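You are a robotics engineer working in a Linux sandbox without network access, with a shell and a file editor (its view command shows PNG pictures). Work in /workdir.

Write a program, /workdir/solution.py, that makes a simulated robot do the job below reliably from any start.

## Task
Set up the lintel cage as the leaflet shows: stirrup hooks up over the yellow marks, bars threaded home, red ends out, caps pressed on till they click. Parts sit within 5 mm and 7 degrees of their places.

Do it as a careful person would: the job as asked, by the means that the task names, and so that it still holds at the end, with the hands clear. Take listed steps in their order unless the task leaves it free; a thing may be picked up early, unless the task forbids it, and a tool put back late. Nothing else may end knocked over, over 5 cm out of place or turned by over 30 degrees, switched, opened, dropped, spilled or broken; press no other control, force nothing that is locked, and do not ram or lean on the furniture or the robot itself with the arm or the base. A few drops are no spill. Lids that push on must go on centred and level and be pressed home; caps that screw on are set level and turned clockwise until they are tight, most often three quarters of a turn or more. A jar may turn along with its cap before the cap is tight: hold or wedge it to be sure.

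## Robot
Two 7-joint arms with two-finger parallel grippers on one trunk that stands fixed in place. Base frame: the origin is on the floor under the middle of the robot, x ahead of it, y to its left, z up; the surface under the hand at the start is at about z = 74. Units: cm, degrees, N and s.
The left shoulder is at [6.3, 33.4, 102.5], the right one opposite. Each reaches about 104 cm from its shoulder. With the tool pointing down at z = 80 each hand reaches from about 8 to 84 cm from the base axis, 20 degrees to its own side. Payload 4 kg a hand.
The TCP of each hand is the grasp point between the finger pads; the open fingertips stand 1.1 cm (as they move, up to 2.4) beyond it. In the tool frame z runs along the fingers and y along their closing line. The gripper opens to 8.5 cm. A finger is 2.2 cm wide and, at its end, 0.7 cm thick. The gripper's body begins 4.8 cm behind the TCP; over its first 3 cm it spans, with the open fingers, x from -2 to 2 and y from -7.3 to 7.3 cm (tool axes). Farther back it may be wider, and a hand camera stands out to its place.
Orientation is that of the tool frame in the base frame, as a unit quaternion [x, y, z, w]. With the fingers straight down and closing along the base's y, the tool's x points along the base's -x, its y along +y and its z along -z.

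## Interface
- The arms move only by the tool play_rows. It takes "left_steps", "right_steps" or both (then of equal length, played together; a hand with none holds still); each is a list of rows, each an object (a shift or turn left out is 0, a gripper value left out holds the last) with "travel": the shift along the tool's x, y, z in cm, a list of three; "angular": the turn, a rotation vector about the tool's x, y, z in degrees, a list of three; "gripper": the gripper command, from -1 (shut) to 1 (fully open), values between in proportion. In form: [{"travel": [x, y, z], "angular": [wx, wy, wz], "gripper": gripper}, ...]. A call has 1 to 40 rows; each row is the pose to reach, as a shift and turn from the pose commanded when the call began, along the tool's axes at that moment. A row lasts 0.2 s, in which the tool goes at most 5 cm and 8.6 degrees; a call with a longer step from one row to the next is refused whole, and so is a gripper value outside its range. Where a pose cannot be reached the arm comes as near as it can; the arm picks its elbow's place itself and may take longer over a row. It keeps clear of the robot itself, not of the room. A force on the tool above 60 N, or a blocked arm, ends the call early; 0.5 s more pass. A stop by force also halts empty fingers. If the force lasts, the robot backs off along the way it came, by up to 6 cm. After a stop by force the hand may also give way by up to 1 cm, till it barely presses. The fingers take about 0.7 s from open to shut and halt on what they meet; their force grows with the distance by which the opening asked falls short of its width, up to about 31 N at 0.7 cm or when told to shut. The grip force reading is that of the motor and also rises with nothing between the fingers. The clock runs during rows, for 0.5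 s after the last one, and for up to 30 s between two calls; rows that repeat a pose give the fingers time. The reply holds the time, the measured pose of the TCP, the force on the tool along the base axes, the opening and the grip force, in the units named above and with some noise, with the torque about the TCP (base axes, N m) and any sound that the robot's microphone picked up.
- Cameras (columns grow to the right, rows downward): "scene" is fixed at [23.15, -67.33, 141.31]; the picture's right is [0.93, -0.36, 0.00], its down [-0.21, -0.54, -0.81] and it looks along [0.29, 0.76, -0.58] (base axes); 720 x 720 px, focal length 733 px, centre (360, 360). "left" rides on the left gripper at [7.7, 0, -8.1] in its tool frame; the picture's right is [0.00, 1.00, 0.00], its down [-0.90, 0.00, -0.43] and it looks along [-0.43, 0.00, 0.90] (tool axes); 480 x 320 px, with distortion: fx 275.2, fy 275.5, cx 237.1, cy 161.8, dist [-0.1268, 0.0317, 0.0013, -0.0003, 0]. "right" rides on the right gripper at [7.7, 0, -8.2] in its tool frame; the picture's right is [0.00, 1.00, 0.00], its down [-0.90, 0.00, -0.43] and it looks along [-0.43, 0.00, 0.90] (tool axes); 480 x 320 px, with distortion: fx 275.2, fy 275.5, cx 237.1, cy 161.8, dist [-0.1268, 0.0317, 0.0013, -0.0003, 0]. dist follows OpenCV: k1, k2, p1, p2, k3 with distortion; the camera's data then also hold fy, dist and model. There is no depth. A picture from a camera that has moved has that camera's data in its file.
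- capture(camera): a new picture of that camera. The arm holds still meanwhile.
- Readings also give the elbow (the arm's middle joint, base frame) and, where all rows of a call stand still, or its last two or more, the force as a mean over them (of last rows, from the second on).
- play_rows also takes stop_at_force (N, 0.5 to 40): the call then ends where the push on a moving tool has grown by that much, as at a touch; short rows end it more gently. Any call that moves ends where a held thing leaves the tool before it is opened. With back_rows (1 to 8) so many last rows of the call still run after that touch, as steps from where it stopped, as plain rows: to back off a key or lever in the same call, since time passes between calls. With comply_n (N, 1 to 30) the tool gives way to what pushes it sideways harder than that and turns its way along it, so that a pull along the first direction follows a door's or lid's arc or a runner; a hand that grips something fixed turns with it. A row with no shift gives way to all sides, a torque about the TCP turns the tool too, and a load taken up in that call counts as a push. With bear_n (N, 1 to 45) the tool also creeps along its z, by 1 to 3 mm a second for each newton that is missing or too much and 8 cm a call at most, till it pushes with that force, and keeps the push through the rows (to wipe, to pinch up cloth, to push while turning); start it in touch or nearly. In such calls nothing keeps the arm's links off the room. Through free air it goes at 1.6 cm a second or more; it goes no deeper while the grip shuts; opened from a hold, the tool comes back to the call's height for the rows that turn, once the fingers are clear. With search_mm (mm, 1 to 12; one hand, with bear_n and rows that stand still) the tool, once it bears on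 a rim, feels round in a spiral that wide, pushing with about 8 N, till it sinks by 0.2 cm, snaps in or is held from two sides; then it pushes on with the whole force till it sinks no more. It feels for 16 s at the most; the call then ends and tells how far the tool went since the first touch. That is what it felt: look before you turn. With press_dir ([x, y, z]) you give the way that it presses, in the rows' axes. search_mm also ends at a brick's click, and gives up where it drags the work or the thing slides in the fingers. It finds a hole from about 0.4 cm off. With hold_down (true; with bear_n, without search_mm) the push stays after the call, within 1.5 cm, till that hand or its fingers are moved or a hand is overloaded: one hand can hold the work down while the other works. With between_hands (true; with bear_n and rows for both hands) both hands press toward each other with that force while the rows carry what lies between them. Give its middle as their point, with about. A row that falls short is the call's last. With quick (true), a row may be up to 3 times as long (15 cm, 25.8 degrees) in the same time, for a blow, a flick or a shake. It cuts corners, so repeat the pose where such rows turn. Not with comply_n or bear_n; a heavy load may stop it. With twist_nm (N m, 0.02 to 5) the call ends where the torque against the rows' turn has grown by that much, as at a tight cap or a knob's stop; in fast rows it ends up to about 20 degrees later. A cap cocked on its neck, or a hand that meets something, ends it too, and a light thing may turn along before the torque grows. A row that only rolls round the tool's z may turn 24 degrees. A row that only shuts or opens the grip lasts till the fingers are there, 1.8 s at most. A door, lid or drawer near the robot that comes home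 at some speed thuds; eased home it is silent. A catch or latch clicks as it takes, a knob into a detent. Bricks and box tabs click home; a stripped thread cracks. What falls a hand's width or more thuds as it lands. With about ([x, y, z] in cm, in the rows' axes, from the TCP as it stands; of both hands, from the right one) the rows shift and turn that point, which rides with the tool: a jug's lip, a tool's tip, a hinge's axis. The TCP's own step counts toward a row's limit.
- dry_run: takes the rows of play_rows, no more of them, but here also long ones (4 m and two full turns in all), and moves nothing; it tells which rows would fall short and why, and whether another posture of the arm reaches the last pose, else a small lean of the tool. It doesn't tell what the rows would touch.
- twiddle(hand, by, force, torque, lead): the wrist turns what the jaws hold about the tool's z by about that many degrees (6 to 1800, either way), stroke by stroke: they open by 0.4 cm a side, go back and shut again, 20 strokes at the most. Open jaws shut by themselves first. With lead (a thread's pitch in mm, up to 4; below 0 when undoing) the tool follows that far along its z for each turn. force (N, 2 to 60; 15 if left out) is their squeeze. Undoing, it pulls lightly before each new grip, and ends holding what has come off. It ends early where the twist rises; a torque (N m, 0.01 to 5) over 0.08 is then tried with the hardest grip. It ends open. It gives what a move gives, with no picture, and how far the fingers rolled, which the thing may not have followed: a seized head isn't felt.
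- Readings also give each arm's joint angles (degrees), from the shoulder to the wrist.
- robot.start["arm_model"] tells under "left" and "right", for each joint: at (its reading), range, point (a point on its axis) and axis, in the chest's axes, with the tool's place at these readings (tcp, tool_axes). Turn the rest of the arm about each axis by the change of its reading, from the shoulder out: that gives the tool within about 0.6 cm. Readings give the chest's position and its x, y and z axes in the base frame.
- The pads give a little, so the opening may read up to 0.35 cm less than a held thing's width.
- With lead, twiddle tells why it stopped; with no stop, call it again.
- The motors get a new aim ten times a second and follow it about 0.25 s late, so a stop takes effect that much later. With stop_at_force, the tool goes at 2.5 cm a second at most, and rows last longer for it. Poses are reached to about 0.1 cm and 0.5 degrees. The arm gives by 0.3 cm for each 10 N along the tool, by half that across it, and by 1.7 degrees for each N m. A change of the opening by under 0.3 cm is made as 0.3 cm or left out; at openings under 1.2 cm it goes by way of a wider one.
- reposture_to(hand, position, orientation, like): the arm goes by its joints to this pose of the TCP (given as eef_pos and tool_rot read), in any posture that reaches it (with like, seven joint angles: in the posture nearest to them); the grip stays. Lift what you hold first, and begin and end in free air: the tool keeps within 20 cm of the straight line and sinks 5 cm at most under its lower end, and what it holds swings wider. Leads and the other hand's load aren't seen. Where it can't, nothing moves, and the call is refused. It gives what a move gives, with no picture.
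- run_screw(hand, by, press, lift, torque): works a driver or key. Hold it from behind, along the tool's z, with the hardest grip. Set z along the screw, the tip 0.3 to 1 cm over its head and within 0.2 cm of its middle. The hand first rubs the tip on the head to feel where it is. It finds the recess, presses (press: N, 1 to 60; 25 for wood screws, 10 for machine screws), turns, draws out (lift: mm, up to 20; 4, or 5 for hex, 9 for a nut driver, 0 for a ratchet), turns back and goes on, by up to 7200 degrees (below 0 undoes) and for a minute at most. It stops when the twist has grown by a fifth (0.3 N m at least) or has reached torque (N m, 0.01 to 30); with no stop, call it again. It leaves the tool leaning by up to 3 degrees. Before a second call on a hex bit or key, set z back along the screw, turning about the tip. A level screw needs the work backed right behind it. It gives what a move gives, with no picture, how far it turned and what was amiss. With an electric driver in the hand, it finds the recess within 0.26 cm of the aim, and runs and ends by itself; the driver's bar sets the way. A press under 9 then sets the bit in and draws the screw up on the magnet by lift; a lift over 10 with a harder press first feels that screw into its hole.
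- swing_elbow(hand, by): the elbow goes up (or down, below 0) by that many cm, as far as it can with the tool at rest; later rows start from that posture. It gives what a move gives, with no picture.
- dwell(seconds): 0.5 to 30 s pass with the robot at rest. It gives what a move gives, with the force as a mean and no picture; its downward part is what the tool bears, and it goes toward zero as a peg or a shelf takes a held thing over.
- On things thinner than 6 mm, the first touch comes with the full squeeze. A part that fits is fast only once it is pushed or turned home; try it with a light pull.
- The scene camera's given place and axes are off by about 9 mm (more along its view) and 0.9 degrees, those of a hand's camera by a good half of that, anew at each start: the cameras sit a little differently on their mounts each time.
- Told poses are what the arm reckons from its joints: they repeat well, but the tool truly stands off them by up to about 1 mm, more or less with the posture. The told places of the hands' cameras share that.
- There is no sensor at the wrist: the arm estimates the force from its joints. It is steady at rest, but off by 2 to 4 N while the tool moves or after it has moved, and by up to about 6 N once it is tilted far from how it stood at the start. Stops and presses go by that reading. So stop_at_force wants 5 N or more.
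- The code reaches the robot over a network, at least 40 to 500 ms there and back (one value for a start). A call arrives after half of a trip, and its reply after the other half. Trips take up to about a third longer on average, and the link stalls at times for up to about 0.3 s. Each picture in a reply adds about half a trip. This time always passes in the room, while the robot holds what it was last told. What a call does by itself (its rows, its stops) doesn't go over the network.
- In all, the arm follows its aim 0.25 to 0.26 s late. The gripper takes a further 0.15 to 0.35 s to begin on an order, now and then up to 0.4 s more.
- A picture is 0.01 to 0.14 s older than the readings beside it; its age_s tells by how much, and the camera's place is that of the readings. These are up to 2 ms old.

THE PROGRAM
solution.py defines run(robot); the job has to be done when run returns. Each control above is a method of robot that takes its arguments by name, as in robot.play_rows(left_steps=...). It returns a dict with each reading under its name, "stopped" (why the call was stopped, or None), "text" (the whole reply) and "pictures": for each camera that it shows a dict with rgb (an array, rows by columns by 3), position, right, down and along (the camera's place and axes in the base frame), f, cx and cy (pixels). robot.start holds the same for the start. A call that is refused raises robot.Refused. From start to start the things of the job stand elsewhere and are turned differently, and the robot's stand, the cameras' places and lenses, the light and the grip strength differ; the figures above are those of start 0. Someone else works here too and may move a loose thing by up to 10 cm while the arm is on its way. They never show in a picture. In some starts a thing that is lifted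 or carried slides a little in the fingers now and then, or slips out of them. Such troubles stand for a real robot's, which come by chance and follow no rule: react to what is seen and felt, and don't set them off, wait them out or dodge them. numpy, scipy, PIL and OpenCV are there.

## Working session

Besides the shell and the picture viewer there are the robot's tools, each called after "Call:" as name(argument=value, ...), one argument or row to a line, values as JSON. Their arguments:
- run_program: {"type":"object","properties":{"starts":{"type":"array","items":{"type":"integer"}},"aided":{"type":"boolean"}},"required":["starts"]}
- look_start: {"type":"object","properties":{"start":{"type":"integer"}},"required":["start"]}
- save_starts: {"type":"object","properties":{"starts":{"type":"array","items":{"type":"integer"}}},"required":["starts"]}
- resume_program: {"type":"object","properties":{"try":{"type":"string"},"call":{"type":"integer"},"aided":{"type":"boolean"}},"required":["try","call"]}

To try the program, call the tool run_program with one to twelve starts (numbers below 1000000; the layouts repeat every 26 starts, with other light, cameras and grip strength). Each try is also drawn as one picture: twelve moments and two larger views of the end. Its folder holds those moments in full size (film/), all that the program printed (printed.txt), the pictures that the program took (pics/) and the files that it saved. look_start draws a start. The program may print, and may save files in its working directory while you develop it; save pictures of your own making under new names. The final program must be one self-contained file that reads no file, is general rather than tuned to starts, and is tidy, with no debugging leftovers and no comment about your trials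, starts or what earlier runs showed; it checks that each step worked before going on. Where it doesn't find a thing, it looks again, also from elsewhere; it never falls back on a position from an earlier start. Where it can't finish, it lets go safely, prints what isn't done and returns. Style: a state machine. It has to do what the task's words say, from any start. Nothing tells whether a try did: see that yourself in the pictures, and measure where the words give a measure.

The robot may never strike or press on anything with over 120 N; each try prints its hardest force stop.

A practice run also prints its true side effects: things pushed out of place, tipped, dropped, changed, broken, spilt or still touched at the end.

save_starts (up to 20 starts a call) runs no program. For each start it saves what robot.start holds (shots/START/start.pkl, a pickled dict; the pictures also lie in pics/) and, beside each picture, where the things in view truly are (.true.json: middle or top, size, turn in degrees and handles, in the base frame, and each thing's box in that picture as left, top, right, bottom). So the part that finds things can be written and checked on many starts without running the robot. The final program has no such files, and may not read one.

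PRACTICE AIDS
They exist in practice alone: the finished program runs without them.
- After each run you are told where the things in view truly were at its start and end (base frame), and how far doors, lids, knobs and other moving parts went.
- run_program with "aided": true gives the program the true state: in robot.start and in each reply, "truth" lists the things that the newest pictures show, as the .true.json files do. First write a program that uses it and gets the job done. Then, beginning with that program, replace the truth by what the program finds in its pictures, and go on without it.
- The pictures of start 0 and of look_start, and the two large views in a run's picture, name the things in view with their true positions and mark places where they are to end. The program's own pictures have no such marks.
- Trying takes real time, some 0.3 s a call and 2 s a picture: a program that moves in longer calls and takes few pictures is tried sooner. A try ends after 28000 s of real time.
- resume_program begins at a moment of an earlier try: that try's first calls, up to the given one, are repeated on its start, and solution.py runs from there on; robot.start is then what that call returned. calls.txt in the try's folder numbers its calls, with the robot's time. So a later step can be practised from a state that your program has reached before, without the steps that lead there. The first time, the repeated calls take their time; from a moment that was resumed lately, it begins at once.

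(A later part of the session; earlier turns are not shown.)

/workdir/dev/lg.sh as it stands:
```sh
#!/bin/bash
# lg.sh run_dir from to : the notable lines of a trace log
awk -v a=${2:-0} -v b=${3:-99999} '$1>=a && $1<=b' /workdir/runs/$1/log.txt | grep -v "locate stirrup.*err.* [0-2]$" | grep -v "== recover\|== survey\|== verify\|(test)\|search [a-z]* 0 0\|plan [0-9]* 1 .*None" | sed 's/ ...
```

Call:
run_program(
  starts=[0,4,8,9,14,15,16,20],
  aided=true,
)

```text
start 0: the program ran to its end; ended at 3343 s after 1290 calls; force stops 0; side effects: lintel link0 on the floor; lintel link3 on the floor; picture: runs/028_start0/film.png
truly, at the start (base frame, cm): lintel stirrup middle [49.1, 39.3, 80.3], turned -96.0 degrees; lintel stirrup middle [48.6, 34.4, 80.3], turned -96.0 degrees; lintel stirrup middle [48.0, 29.4, 80.3], turned -96.0 degrees; lintel stirrup middle [47.5, 24.4, 80.3], turned -96.0 degrees; lintel stirrup middle [46.9, 19.5, 80.3], turned -96.0 degrees; red-ended bar middle [39.8, -8.8, 76.1], turned 174.0 degrees; red-ended bar middle [43.6, -9.2, 76.1], turned -6.0 degrees; red-ended bar middle [47.5, -9.7, 76.1], turned -6.0 degrees; red-ended bar middle [51.7, -10.2, 76.1], turned 174.0 degrees; mushroom cap middle [70.3, -5.2, 76.4], turned 169.0 degrees; mushroom cap middle [69.4, -12.9, 76.4], turned 169.0 degrees; mushroom cap middle [68.5, -20.7, 76.4], turned 169.0 degrees; mushroom cap middle [67.7, -28.4, 76.4], turned 169.0 degrees
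truly, at the end (base frame, cm): lintel stirrup middle [33.4, 48.6, 0.5], turned -159.0 degrees; lintel stirrup middle [48.7, 34.7, 80.3], turned -96.0 degrees; lintel stirrup middle [66.3, 35.6, 83.0], turned -96.0 degrees; lintel stirrup middle [12.5, 36.2, 0.5], turned -82.0 degrees; lintel stirrup middle [65.6, 29.9, 83.0], turned 84.0 degrees; red-ended bar middle [39.8, -8.8, 76.1], turned 174.0 degrees; red-ended bar middle [43.6, -9.2, 76.1], turned -6.0 degrees; red-ended bar middle [47.5, -9.7, 76.1], turned -6.0 degrees; red-ended bar middle [51.7, -10.2, 76.1], turned 174.0 degrees; mushroom cap middle [70.3, -5.2, 76.4], turned 169.0 degrees; mushroom cap middle [69.4, -12.9, 76.4], turned 169.0 degrees; mushroom cap middle [68.5, -20.7, 76.4], turned 169.0 degrees; mushroom cap middle [67.7, -28.4, 76.4], turned 169.0 degrees
330 choose: no stirrup shows
418 choose: no stirrup shows
1290 Not done: stirrup 3, stirrup 2, stirrup 1, lower far bar, lower near bar, lower far cap, lower near cap, upper far bar, upper near bar, upper far cap, upper near cap

start 4: the program ran to its end; ended at 799 s after 312 calls; force stops 0; side effects: none; picture: runs/028_start4/film.png
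truly, at the start (base frame, cm): lintel stirrup middle [41.9, 28.5, 80.3], turned -90.0 degrees; lintel stirrup middle [42.0, 23.5, 80.3], turned -90.0 degrees; lintel stirrup middle [42.0, 18.5, 80.3], turned -90.0 degrees; lintel stirrup middle [42.0, 13.5, 80.3], turned -90.0 degrees; lintel stirrup middle [42.0, 8.5, 80.3], turned -90.0 degrees; red-ended bar middle [38.2, -20.4, 76.1], turned -180.0 degrees; red-ended bar middle [42.0, -20.4, 76.1], turned 0.0 degrees; red-ended bar middle [46.0, -20.4, 76.1], turned 0.0 degrees; red-ended bar middle [50.2, -20.4, 76.1], turned -180.0 degrees; mushroom cap middle [68.1, -13.3, 76.4], turned 176.0 degrees; mushroom cap middle [68.1, -21.1, 76.4], turned 176.0 degrees; mushroom cap middle [68.2, -28.9, 76.4], turned 176.0 degrees; mushroom cap middle [68.2, -36.7, 76.4], turned 176.0 degrees
truly, at the end (base frame, cm): lintel stirrup middle [59.5, 26.6, 83.0], turned -89.0 degrees; lintel stirrup middle [59.4, 21.0, 83.0], turned 90.0 degrees; lintel stirrup middle [59.6, 15.5, 83.0], turned -90.0 degrees; lintel stirrup middle [59.4, 10.0, 83.0], turned 90.0 degrees; lintel stirrup middle [59.6, 4.6, 83.0], turned -89.0 degrees; red-ended bar middle [38.2, -20.4, 76.1], turned -180.0 degrees; red-ended bar middle [42.0, -20.4, 76.1], turned 0.0 degrees; red-ended bar middle [46.0, -20.4, 76.1], turned 0.0 degrees; red-ended bar middle [50.2, -20.4, 76.1], turned -180.0 degrees; mushroom cap middle [68.1, -13.3, 76.4], turned 176.0 degrees; mushroom cap middle [68.1, -21.1, 76.4], turned 176.0 degrees; mushroom cap middle [68.2, -28.9, 76.4], turned 176.0 degrees; mushroom cap middle [68.2, -36.7, 76.4], turned 176.0 degrees
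312 Not done: lower far bar, lower near bar, lower far cap, lower near cap, upper far bar, upper near bar, upper far cap, upper near cap

start 8: the program ran to its end; ended at 1967 s after 699 calls; force stops 0; side effects: none; picture: runs/028_start8/film.png
truly, at the start (base frame, cm): lintel stirrup middle [45.7, 40.9, 80.3], turned -94.0 degrees; lintel stirrup middle [45.3, 35.9, 80.3], turned -94.0 degrees; lintel stirrup middle [45.0, 30.9, 80.3], turned -94.0 degrees; lintel stirrup middle [44.6, 25.9, 80.3], turned -94.0 degrees; lintel stirrup middle [44.2, 20.9, 80.3], turned -94.0 degrees; red-ended bar middle [38.1, -7.6, 76.1], turned 176.0 degrees; red-ended bar middle [41.9, -7.9, 76.1], turned -4.0 degrees; red-ended bar middle [45.9, -8.2, 76.1], turned -4.0 degrees; red-ended bar middle [50.0, -8.5, 76.1], turned 176.0 degrees; mushroom cap middle [68.4, -2.9, 76.4], turned 171.0 degrees; mushroom cap middle [67.8, -10.6, 76.4], turned 171.0 degrees; mushroom cap middle [67.2, -18.4, 76.4], turned 171.0 degrees; mushroom cap middle [66.6, -26.2, 76.4], turned 171.0 degrees
truly, at the end (base frame, cm): lintel stirrup middle [63.1, 37.7, 83.0], turned -94.0 degrees; lintel stirrup middle [52.7, 25.4, 76.7], turned 175.0 degrees; lintel stirrup middle [62.5, 32.2, 83.0], turned 86.0 degrees; lintel stirrup middle [62.2, 26.5, 83.0], turned -94.0 degrees; lintel stirrup middle [61.7, 21.1, 83.0], turned 86.0 degrees; red-ended bar middle [38.0, -7.6, 76.1], turned 176.0 degrees; red-ended bar middle [41.9, -7.9, 76.1], turned -5.0 degrees; red-ended bar middle [45.9, -8.2, 76.1], turned -4.0 degrees; red-ended bar middle [50.0, -8.5, 76.1], turned 176.0 degrees; mushroom cap middle [68.4, -2.9, 76.4], turned 171.0 degrees;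 mushroom cap middle [67.8, -10.6, 76.4], turned 171.0 degrees; mushroom cap middle [67.2, -18.4, 76.4], turned 171.0 degrees; mushroom cap middle [66.6, -26.2, 76.4], turned 171.0 degrees
270 lift: the stirrup is caught on something
295 lift: the stirrup is caught on something
315 pick: something is in the way of the stirrup
340 lift: the stirrup is caught on something
365 lift: the stirrup is caught on something
389 lift: stopped in row 4 (left hand): the held thing left the tool
476 set_down: stopped in row 4 (left hand): the held thing left the tool
502 lift: the stirrup is caught on something
526 lift: the stirrup is caught on something
566 pick: the left arm cannot change its posture
590 lift: the stirrup is caught on something
614 lift: the stirrup is caught on something
635 pick: something is in the way of the stirrup
660 lift: the stirrup is caught on something
680 pick: something is in the way of the stirrup
699 Not done: stirrup 1, lower far bar, lower near bar, lower far cap, lower near cap, upper far bar, upper near bar, upper far cap, upper near cap

start 9: the program ran to its end; ended at 1277 s after 535 calls; force stops 0; side effects: none; picture: runs/028_start9/film.png
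truly, at the start (base frame, cm): lintel stirrup middle [46.5, 38.4, 80.3], turned -94.0 degrees; lintel stirrup middle [46.2, 33.4, 80.3], turned -94.0 degrees; lintel stirrup middle [45.8, 28.4, 80.3], turned -94.0 degrees; lintel stirrup middle [45.5, 23.4, 80.3], turned -94.0 degrees; lintel stirrup middle [45.1, 18.4, 80.3], turned -94.0 degrees; red-ended bar middle [39.2, -10.1, 76.1], turned 176.0 degrees; red-ended bar middle [43.0, -10.4, 76.1], turned -4.0 degrees; red-ended bar middle [47.0, -10.7, 76.1], turned -4.0 degrees; red-ended bar middle [51.1, -11.0, 76.1], turned 176.0 degrees; mushroom cap middle [69.5, -5.2, 76.4], turned 172.0 degrees; mushroom cap middle [69.0, -13.0, 76.4], turned 172.0 degrees; mushroom cap middle [68.4, -20.8, 76.4], turned 172.0 degrees; mushroom cap middle [67.9, -28.5, 76.4], turned 172.0 degrees
truly, at the end (base frame, cm): lintel stirrup middle [63.9, 35.2, 83.0], turned -93.0 degrees; lintel stirrup middle [63.5, 29.7, 83.0], turned 85.0 degrees; lintel stirrup middle [63.1, 24.2, 83.0], turned -94.0 degrees; lintel stirrup middle [62.7, 18.7, 83.0], turned 86.0 degrees; lintel stirrup middle [62.4, 13.5, 83.0], turned -94.0 degrees; red-ended bar middle [39.2, -10.1, 76.1], turned 176.0 degrees; red-ended bar middle [43.0, -10.4, 76.1], turned -4.0 degrees; red-ended bar middle [47.0, -10.7, 76.1], turned -4.0 degrees; red-ended bar middle [51.1, -11.0, 76.1], turned 176.0 degrees; mushroom cap middle [69.5, -5.2, 76.4], turned 172.0 degrees; mushroom cap middle [69.0, -13.0, 76.4], turned 172.0 degrees; mushroom cap middle [68.4, -20.8, 76.4], turned 172.0 degrees; mushroom cap middle [67.9, -28.5, 76.4], turned 172.0 degrees
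428 lift: stopped in row 18 (left hand): the held thing left the tool
535 Not done: lower far bar, lower near bar, lower far cap, lower near cap, upper far bar, upper near bar, upper far cap, upper near cap

start 14: the program ran to its end; ended at 1203 s after 459 calls; force stops 0; side effects: none; picture: runs/028_start14/film.png
truly, at the start (base frame, cm): lintel stirrup middle [46.8, 38.3, 80.3], turned -88.0 degrees; lintel stirrup middle [46.9, 33.3, 80.3], turned -88.0 degrees; lintel stirrup middle [47.1, 28.3, 80.3], turned -88.0 degrees; lintel stirrup middle [47.2, 23.3, 80.3], turned -88.0 degrees; lintel stirrup middle [47.3, 18.3, 80.3], turned -88.0 degrees; red-ended bar middle [44.2, -10.7, 76.1], turned -178.0 degrees; red-ended bar middle [48.0, -10.6, 76.1], turned 2.0 degrees; red-ended bar middle [52.0, -10.5, 76.1], turned 2.0 degrees; red-ended bar middle [56.2, -10.4, 76.1], turned -178.0 degrees; mushroom cap middle [73.9, -2.8, 76.4], turned 177.0 degrees; mushroom cap middle [74.1, -10.6, 76.4], turned 177.0 degrees; mushroom cap middle [74.4, -18.4, 76.4], turned 177.0 degrees; mushroom cap middle [74.6, -26.2, 76.4], turned 177.0 degrees
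truly, at the end (base frame, cm): lintel stirrup middle [64.4, 37.0, 83.0], turned -88.0 degrees; lintel stirrup middle [64.5, 31.5, 83.0], turned 92.0 degrees; lintel stirrup middle [64.7, 26.0, 83.0], turned -88.0 degrees; lintel stirrup middle [65.0, 15.0, 83.0], turned -89.0 degrees; lintel stirrup middle [64.7, 20.3, 83.0], turned 92.0 degrees; red-ended bar middle [44.2, -10.7, 76.1], turned -178.0 degrees; red-ended bar middle [48.0, -10.6, 76.1], turned 2.0 degrees; red-ended bar middle [52.0, -10.5, 76.1], turned 2.0 degrees; red-ended bar middle [56.2, -10.4, 76.1], turned -178.0 degrees; mushroom cap middle [73.9, -2.8, 76.4], turned 177.0 degrees; mushroom cap middle [74.1, -10.6, 76.4], turned 177.0 degrees; mushroom cap middle [74.4, -18.4, 76.4], turned 177.0 degrees; mushroom cap middle [74.6, -26.2, 76.4], turned 177.0 degrees
212 pick: something is in the way of the stirrup
233 pick: something is in the way of the stirrup
459 Not done: lower far bar, lower near bar, lower far cap, lower near cap, upper far bar, upper near bar, upper far cap, upper near cap

start 15: the program ran to its end; ended at 1369 s after 596 calls; force stops 0; side effects: none; picture: runs/028_start15/film.png
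truly, at the start (base frame, cm): lintel stirrup middle [42.2, 34.5, 80.3], turned -91.0 degrees; lintel stirrup middle [42.1, 29.5, 80.3], turned -91.0 degrees; lintel stirrup middle [42.1, 24.5, 80.3], turned -91.0 degrees; lintel stirrup middle [42.0, 19.5, 80.3], turned -91.0 degrees; lintel stirrup middle [42.0, 14.5, 80.3], turned -91.0 degrees; red-ended bar middle [37.7, -14.3, 76.1], turned 179.0 degrees; red-ended bar middle [41.5, -14.3, 76.1], turned -1.0 degrees; red-ended bar middle [45.5, -14.4, 76.1], turned -1.0 degrees; red-ended bar middle [49.7, -14.4, 76.1], turned 179.0 degrees; mushroom cap middle [67.7, -7.6, 76.4], turned 175.0 degrees; mushroom cap middle [67.6, -15.4, 76.4], turned 175.0 degrees; mushroom cap middle [67.5, -23.2, 76.4], turned 175.0 degrees; mushroom cap middle [67.4, -31.0, 76.4], turned 175.0 degrees
truly, at the end (base frame, cm): lintel stirrup middle [59.7, 32.5, 83.0], turned -90.0 degrees; lintel stirrup middle [59.6, 21.4, 83.0], turned -90.0 degrees; lintel stirrup middle [59.5, 26.9, 83.0], turned 90.0 degrees; lintel stirrup middle [59.4, 15.9, 83.0], turned 90.0 degrees; lintel stirrup middle [59.4, 10.3, 83.0], turned -91.0 degrees; red-ended bar middle [37.7, -14.3, 76.1], turned 179.0 degrees; red-ended bar middle [41.5, -14.3, 76.1], turned -1.0 degrees; red-ended bar middle [45.5, -14.4, 76.1], turned -1.0 degrees; red-ended bar middle [49.7, -14.4, 76.1], turned 179.0 degrees; mushroom cap middle [67.7, -7.6, 76.4], turned 175.0 degrees; mushroom cap middle [67.6, -15.4, 76.4], turned 175.0 degrees; mushroom cap middle [67.5, -23.2, 76.4], turned 175.0 degrees; mushroom cap middle [67.4, -31.0, 76.4], turned 175.0 degrees
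180 lift: the stirrup is caught on something
210 lift: the stirrup is caught on something
432 seat_stirrup: stopped in row 3 (left hand): the held thing left the tool
464 lift: the stirrup is caught on something
491 lift: the stirrup is caught on something
596 Not done: lower far bar, lower near bar, lower far cap, lower near cap, upper far bar, upper near bar, upper far cap, upper near cap

start 16: the program ran to its end; ended at 946 s after 369 calls; force stops 0; side effects: none; picture: runs/028_start16/film.png
truly, at the start (base frame, cm): lintel stirrup middle [44.7, 36.5, 80.3], turned -93.0 degrees; lintel stirrup middle [44.4, 31.5, 80.3], turned -93.0 degrees; lintel stirrup middle [44.2, 26.5, 80.3], turned -93.0 degrees; lintel stirrup middle [44.0, 21.5, 80.3], turned -93.0 degrees; lintel stirrup middle [43.7, 16.5, 80.3], turned -93.0 degrees; red-ended bar middle [38.5, -12.1, 76.1], turned 177.0 degrees; red-ended bar middle [42.3, -12.3, 76.1], turned -3.0 degrees; red-ended bar middle [46.3, -12.5, 76.1], turned -3.0 degrees; red-ended bar middle [50.4, -12.7, 76.1], turned 177.0 degrees; mushroom cap middle [68.7, -6.5, 76.4], turned 173.0 degrees; mushroom cap middle [68.3, -14.3, 76.4], turned 173.0 degrees; mushroom cap middle [67.9, -22.1, 76.4], turned 173.0 degrees; mushroom cap middle [67.6, -29.9, 76.4], turned 173.0 degrees
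truly, at the end (base frame, cm): lintel stirrup middle [57.8, 24.6, 78.0], turned -127.0 degrees; lintel stirrup middle [62.2, 33.9, 83.0], turned -93.0 degrees; lintel stirrup middle [51.9, 39.2, 76.2], turned -5.0 degrees; lintel stirrup middle [44.0, 21.5, 80.3], turned -93.0 degrees; lintel stirrup middle [43.7, 16.5, 80.3], turned -93.0 degrees; red-ended bar middle [38.5, -12.1, 76.1], turned 177.0 degrees; red-ended bar middle [42.3, -12.3, 76.1], turned -3.0 degrees; red-ended bar middle [46.3, -12.5, 76.1], turned -3.0 degrees; red-ended bar middle [50.4, -12.7, 76.1], turned 177.0 degrees; mushroom cap middle [68.7, -6.5, 76.4], turned 173.0 degrees; mushroom cap middle [68.3, -14.3, 76.4], turned 173.0 degrees; mushroom cap middle [67.9, -22.1, 76.4], turned 173.0 degrees; mushroom cap middle [67.6, -29.9, 76.4], turned 173.0 degrees
143 lift: the stirrup is caught on something
171 lift: the stirrup is caught on something
369 Not done: stirrup 4, stirrup 3, stirrup 2, stirrup 1, lower far bar, lower near bar, lower far cap, lower near cap, upper far bar, upper near bar, upper far cap, upper near cap

start 20: the program ran to its end; ended at 3295 s after 1230 calls; force stops 0; side effects: lintel link3 on the floor; picture: runs/028_start20/film.png
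truly, at the start (base frame, cm): lintel stirrup middle [39.1, 30.5, 80.3], turned -89.0 degrees; lintel stirrup middle [39.2, 25.5, 80.3], turned -89.0 degrees; lintel stirrup middle [39.2, 20.5, 80.3], turned -89.0 degrees; lintel stirrup middle [39.3, 15.5, 80.3], turned -89.0 degrees; lintel stirrup middle [39.3, 10.5, 80.3], turned -89.0 degrees; red-ended bar middle [35.7, -18.4, 76.1], turned -179.0 degrees; red-ended bar middle [39.5, -18.4, 76.1], turned 1.0 degrees; red-ended bar middle [43.5, -18.3, 76.1], turned 1.0 degrees; red-ended bar middle [47.7, -18.3, 76.1], turned -179.0 degrees; mushroom cap middle [65.5, -11.1, 76.4], turned 176.0 degrees; mushroom cap middle [65.6, -18.9, 76.4], turned 176.0 degrees; mushroom cap middle [65.7, -26.7, 76.4], turned 176.0 degrees; mushroom cap middle [65.8, -34.5, 76.4], turned 176.0 degrees
truly, at the end (base frame, cm): lintel stirrup middle [56.7, 28.7, 83.0], turned -89.0 degrees; lintel stirrup middle [56.7, 23.4, 83.0], turned 91.0 degrees; lintel stirrup middle [56.8, 17.8, 83.0], turned -89.0 degrees; lintel stirrup middle [21.9, 13.7, 3.4], turned -150.0 degrees; lintel stirrup middle [56.7, 12.3, 83.0], turned 91.0 degrees; red-ended bar middle [35.7, -18.4, 76.1], turned -179.0 degrees; red-ended bar middle [39.5, -18.4, 76.1], turned 1.0 degrees; red-ended bar middle [43.5, -18.3, 76.1], turned 1.0 degrees; red-ended bar middle [47.7, -18.3, 76.1], turned -179.0 degrees; mushroom cap middle [65.5, -11.1, 76.4], turned 176.0 degrees; mushroom cap middle [65.6, -18.9, 76.4], turned 176.0 degrees; mushroom cap middle [65.7, -26.7, 76.4], turned 176.0 degrees; mushroom cap middle [65.8, -34.5, 76.4], turned 176.0 degrees
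339 choose: no stirrup shows
433 choose: no stirrup shows
595 pick: the stirrup is no longer where it was
694 choose: no stirrup shows
782 choose: no stirrup shows
1230 Not done: stirrup 1, lower far bar, lower near bar, lower far cap, lower near cap, upper far bar, upper near bar, upper far cap, upper near cap
```

```bash
cd /workdir && ls runs | tail -20 && cat dev/lf.sh && wc -l src/*.py
```

```text
025_start12
025_start2
025_start3
025_start6
025_start7
026_start3
027_start12
027_start13
027_start2
027_start3
027_start6
027_start7
028_start0
028_start14
028_start15
028_start16
028_start20
028_start4
028_start8
028_start9
#!/bin/bash
/workdir/dev/lg.sh "$@" | grep -v "locate cap.* \[ *8\.[0-9]* -[0-9.]* -[01].* 90$" | grep -v "locate bar.*\[ *-\(9\|13\|17\|21\)\.[0-9]* -3[56]\.[0-9]* -1\..* 90$" | grep -v "search [a-z]* 1 1\|snap" | sed 's/stopped in row \([0-9]*\) (right hand): the force on the tool change.*None/guard \1/' | cut -c1-140
  176 src/00_head.py
  240 src/10_arm.py
   19 src/15_wire.py
  181 src/20_view.py
  108 src/30_jig.py
  322 src/40_parts.py
  128 src/45_find.py
  270 src/50_room.py
  496 src/60_job.py
 1940 total
```

```bash
cd /workdir && cat src/50_room.py
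```

```text
# ---------------------------------------------------------------------------- the bench

def surface(solid, spacing=0.6):
    """Points that cover the faces of a solid's boxes."""
    frame, lows, highs = solid
    points = []
    for low, high in zip(lows, highs):
        counts = np.ceil((high - low) / spacing).astype(int) + 1
        grid = np.stack(np.meshgrid(*map(np.linspace, low, high, counts)), axis=-1).reshape(-1, 3)
        points.append(grid[((grid == low) | (grid == high)).any(axis=1)])
    return transform(frame, np.concatenate(points))


def lowest(solid):
    frame, lows, highs = solid
    return frame[2, 3] + np.minimum(lows * frame[2, :3], highs * frame[2, :3]).sum(axis=1).min()


def clearance(solids, obstacles, floor=BENCH_Z):
    """How far the solids stay from the obstacle points and above the floor, up to 3 cm."""
    least = min(3.0, min(map(lowest, solids)) - floor)
    for frame, lows, highs in solids:
        local = (obstacles - place(frame)) @ axes(frame)
        for axis in (1, 0, 2):
            local = local[(local[:, axis] > lows[:, axis].min() - least)
                          & (local[:, axis] < highs[:, axis].max() + least)]
        outside = np.maximum(lows[:, None] - local, local - highs[:, None]).max(axis=2)
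        least = outside.min(initial=least)
    return least


def raised(pose, height):
    return shifted(pose, max(0.0, height - pose[2, 3]) * Z)


def drawn_back(tool, distance=5.0):
    return shifted(tool, -distance * tool[:3, 2])


class Access(namedtuple("Access", "cost pose grasp opening")):
    """How the open hand gets to and from a grasp on a part that lies at a pose."""

    @property
    def tool(self):
        return self.pose @ self.grasp.tool


class Bench:
    """What stands on the bench, and how the hands get about above it."""

    SAFE_Z = 106.0
    ABOVE_PARTS_Z = BENCH_Z + 10

    def __init__(self):
        self.fixtures = []
        self.fixture_points = np.zeros((0, 3))
        self.parts = []
        self.failed_tools = []

    def add_fixture(self, solid, spacing=0.6):
        self.fixtures.append(solid)
        self.fixture_points = np.r_[self.fixture_points, surface(solid, spacing)]

    def part_solids(self, *left_out):
        return [boxes_at(part.pose, part.BOXES) for part in self.parts
                if part.pose is not None and part not in left_out]

    def solids(self, *left_out):
        return self.fixtures + self.part_solids(*left_out)

    def part_points(self, *left_out):
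        return np.concatenate([np.zeros((0, 3)), *map(surface, self.part_solids(*left_out))])

    def obstacles(self, *left_out):
        """Points on all that stands on the bench."""
        return np.r_[self.fixture_points, self.part_points(*left_out)]

    @staticmethod
    def other_hand(arm):
        return np.concatenate([surface(solid, 2.0) for solid in arm.other.solids(arm.other.pose)])

    def route(self, arm, start, goal, halfway=None):
        """The lowest clear way to the goal: up, across by way of the halfway axes, and down."""
        if clearance(arm.solids(goal), self.other_hand(arm), floor=0.0) < 1.5:
            raise NoWay(f"the {arm.other.side} hand is in the way")
        if halfway is None:
            halfway = axes(start) @ turn(turn_vector(axes(start).T @ axes(goal)) / 2)
        obstacles = np.r_[self.obstacles(), self.other_hand(arm)]

        def room(waypoints, floor):
            return (clearance(arm.solids(pose), obstacles, floor)
                    for pose in waypoints[:1] + path(waypoints, 1.2, 4.0))

        def wide(*waypoints):
            margin = 2.5 if arm.load and not arm.grasp.firm else 1.0
            return all(distance > margin for distance in room(list(waypoints), BENCH_Z))

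        def passable(end, *waypoints):
            margin = min(1.2, *room([end], 0.0)) - 0.4
            return all(distance > margin for distance in room([end, *waypoints], 0.0))

        if np.less(gap(start, goal), (2, 15)).all() and (passable(start, goal) or passable(goal, start)):
            return [start, goal]
        detours = [0 * X] + [size * side for size in (4, 12) for side in (-Y, -X, Y, X)]
        for height in np.arange(min(start[2, 3], goal[2, 3]), 135.0, 1.5):
            top, end = raised(start, height), raised(goal, height)
            if not (wide(top) and wide(end)):
                continue
            if not (passable(start, top) and passable(goal, end)):
                break
            for detour in detours:
                across = [top, make_pose((place(top) + place(end)) / 2 + detour, halfway), end]
                if wide(*across):
                    return [start, *across, goal]
        raise NoWay(f"no clear way for the {arm.side} hand")

    def way_out(self, arm):
        """The clearest way to lift a load from where it lies: straight up, or first out from under something."""
        obstacles = self.obstacles()

        def closeness(way):
            if arm.kinematics.track(arm.joints, way) is None:
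                return np.inf
            return sum(max(0.0, 0.7 - clearance(arm.solids(pose), obstacles, floor=0.0)) ** 2
                       for pose in path(way + [shifted(way[-1], 7 * Z)], 0.5))

        sides = [0 * X] + [5 * turn(angle * Z) @ X + 0.3 * Z for angle in range(0, 360, 30)]
        return min(([arm.aim, shifted(arm.aim, side), shifted(arm.aim, side + 9 * Z)] for side in sides),
                   key=closeness)[1:]

    def travel(self, arm, goal):
        """Takes a hand through free air to a pose, and the arm into an easy posture."""
        kinematics, halfway = arm.kinematics, None
        joints = kinematics.posture(goal)
        if joints is None:
            raise NoWay(f"out of the {arm.side} arm's reach")
        if arm.elbow_room(joints) < min(16.0, arm.elbow_room(arm.joints)):
            raise NoWay(f"the {arm.other.side} arm is in the way")
        if abs(joints[6] - arm.joints[6]) > 120:
            by_joints = axes(kinematics.forward((arm.joints + joints) / 2)[0])
            fingers = unit(arm.aim[:3, 2] + goal[:3, 2])
            halfway = turn(np.degrees(np.cross(by_joints[:, 2], fingers))) @ by_joints
        waypoints = self.route(arm, arm.aim, goal, halfway)
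        reached = kinematics.track(arm.joints, waypoints)
        extra_strain = kinematics.strain(reached) - kinematics.strain(joints)
        awkward = extra_strain > 6 if arm.load else extra_strain > 1.5 or np.abs(reached - joints).max() > 70
        if awkward and len(waypoints) > 2:
            return self.swing_over(arm, goal, joints)
        arm.follow(waypoints[1:2], 2.0)
        arm.follow(waypoints[2:-1])
        return arm.move([goal])

    def swing_over(self, arm, goal, joints):
        """Goes to a pose by way of a change of posture high above the bench, near the shoulder if need be."""
        kinematics = arm.kinematics

        def above(pose):
            return raised(pose, self.SAFE_Z + (8 if arm.load else 0))

        def near_shoulder(pose):
            outward = (place(pose) - kinematics.shoulder) * (X + Y)
            upright = turn(np.degrees(np.cross(pose[:3, 2], -Z))) @ axes(pose)
            return above(make_pose(place(pose) - outward + 45 * unit(outward), upright))

        for aloft in (above, near_shoulder):
            with suppress(NoWay):
                up, down = self.route(arm, arm.aim, aloft(arm.aim)), self.route(arm, aloft(goal), goal)
                posture = kinematics.track(joints, down[::-1])
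                if posture is not None:
                    arm.follow(up[1:], 2.5)
                    arm.reposture(down[0], posture)
                    return arm.move(down[1:])
        raise NoWay(f"the {arm.side} arm cannot change its posture")

    def viewpoint(self, arm, eye, target):
        """The handiest tool pose that puts the arm's camera at the eye, looking at the target."""
        along = unit(target - eye)
        right = unit(np.cross(along, Z + 0.01 * X))
        camera = make_pose(eye, np.array([right, np.cross(along, right), along]).T)
        obstacles, best = np.r_[self.obstacles(), self.other_hand(arm)], (np.inf, None)
        for roll in range(0, 360, 30):
            pose = nudged(camera, (0, 0, 0, 0, 0, roll)) @ inverse(CAMERA_IN_TOOL)
            hand = [boxes_at(pose, hand_boxes(FULL_OPENING))]
            if pose[2, 2] > -0.3 or clearance(hand, obstacles, self.ABOVE_PARTS_Z) < 2.5:
                continue
            joints = arm.kinematics.posture(pose)
            if joints is not None and arm.elbow_room(joints) > 19:
                cost = arm.kinematics.strain(joints) + np.abs(joints - arm.joints).max() / 120 + 2 * pose[2, 2]
                best = min(best, (cost, pose), key=lambda choice: choice[0])
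        if best[1] is None:
            raise NoWay(f"the {arm.side} camera cannot get there")
        return best[1]

    def look(self, arm, target, offsets, most=None):
        """Pictures of a target from those of the offsets that the arm's camera can get to."""
        views = []
        for offset in offsets:
            with suppress(NoWay):
                self.travel(arm, self.viewpoint(arm, target + offset, target))
                if arm.opening < FULL_OPENING - 0.5:
                    arm.open_to(FULL_OPENING)
                views.append(arm.look())
            if len(views) == most:
                break
        return views

    def over_spot(self, arm, spots):
        """A tool pose that holds the arm's load as flat and low as it can, just above one of the spots."""
        obstacles, choices = self.obstacles(), []
        tilts = [0 * X] + [angle * axis for angle in (25, 50) for axis in (X, -X, Y, -Y)]
        for spot, yaw, tilt in itertools.product(spots, range(0, 360, 15), tilts):
            tool = make_pose(rotation=tool_axes(yaw) @ turn(tilt))
            tool = shifted(tool, -min(map(lowest, arm.solids(tool))) * Z)
            load = tool @ inverse(arm.grasp.tool)
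            top = load[2, 3] + np.linalg.norm(load[2, :3] * arm.load.EXTENT)
            choices.append((top + gap(arm.aim, tool)[1] / 180, shifted(tool, spot - place(load) * (X + Y))))
        for _, tool in sorted(choices, key=lambda choice: choice[0]):
            if clearance(arm.solids(tool), obstacles, floor=0.0) > 1.5 and arm.kinematics.posture(tool) is not None:
                return shifted(tool, 2.5 * Z)
        raise NoWay(f"there is no room to set the {arm.load.NAME} down")

    def access(self, arm, part, pose, grasp, obstacles):
        """The access to a grasp on a part that lies at a pose, or None."""
        tool = pose @ grasp.tool

        def room(opening, distance, points):
            return clearance([boxes_at(drawn_back(tool, distance), hand_boxes(opening))], points, BENCH_Z - 1)

        if (tool[2, 2] > 0.05 or lowest(boxes_at(tool, hand_boxes(grasp.width))) < BENCH_Z
                or room(grasp.width, 0, obstacles) < 0.1
                or cdist([place(drawn_back(tool, Kinematics.HAND_LENGTH))], obstacles).min() < 11):
            return None
        points = np.r_[obstacles, surface(boxes_at(pose, part.BOXES))]
        least, opening = max((min(0.8, *(room(opening, distance, points) for distance in (0, 2, 5))), opening)
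                             for opening in grasp.width + np.array([0.9, 1.6, 2.2]))
        joints = arm.kinematics.posture(drawn_back(tool)) if least > 0.1 else None
        strain = np.inf if joints is None else arm.kinematics.strain(arm.kinematics.solve(tool, joints))
        cost = strain / 2 + 6 * (1 + tool[2, 2]) ** 2 + 2 * (0.8 - least)
        return Access(cost, pose, grasp, opening) if cost < np.inf else None

    def put(self, arm, part, grasp, goals, obstacles):
        """The easiest access to one of the goals for a part in a grasp, or None."""
        accesses = [self.access(arm, part, goal, grasp, obstacles) for goal in goals]
        return min(filter(None, accesses), key=lambda access: access.cost, default=None)

    def pick(self, arm, part, grasps, goals=()):
        """The easiest access to a part, with a grasp that also suits one of the goals if any are given.

        An access that has failed before costs more, and one that has failed twice is left out.
        """
        obstacles, best, least = self.obstacles(part), None, np.inf
        for symmetry in part.SYMMETRIES:
            pose = part.plain(part.pose) @ symmetry
            for grasp in sorted(grasps, key=lambda grasp: grasp.cost):
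                if grasp.cost + 0.2 > least:
                    break
                pick = self.access(arm, part, pose, grasp, obstacles)
                if pick is None:
                    continue
                failures = sum(np.less(gap(pick.tool, tool), (2, 20)).all() for tool in self.failed_tools)
                cost = grasp.cost + pick.cost + failures
                if failures < 2 and cost + 0.2 < least:
                    put = self.put(arm, part, grasp, goals, obstacles) if goals else pick
                    if put and cost + put.cost < least:
                        best, least = pick, cost + put.cost
            if best:
                break
        return best
```

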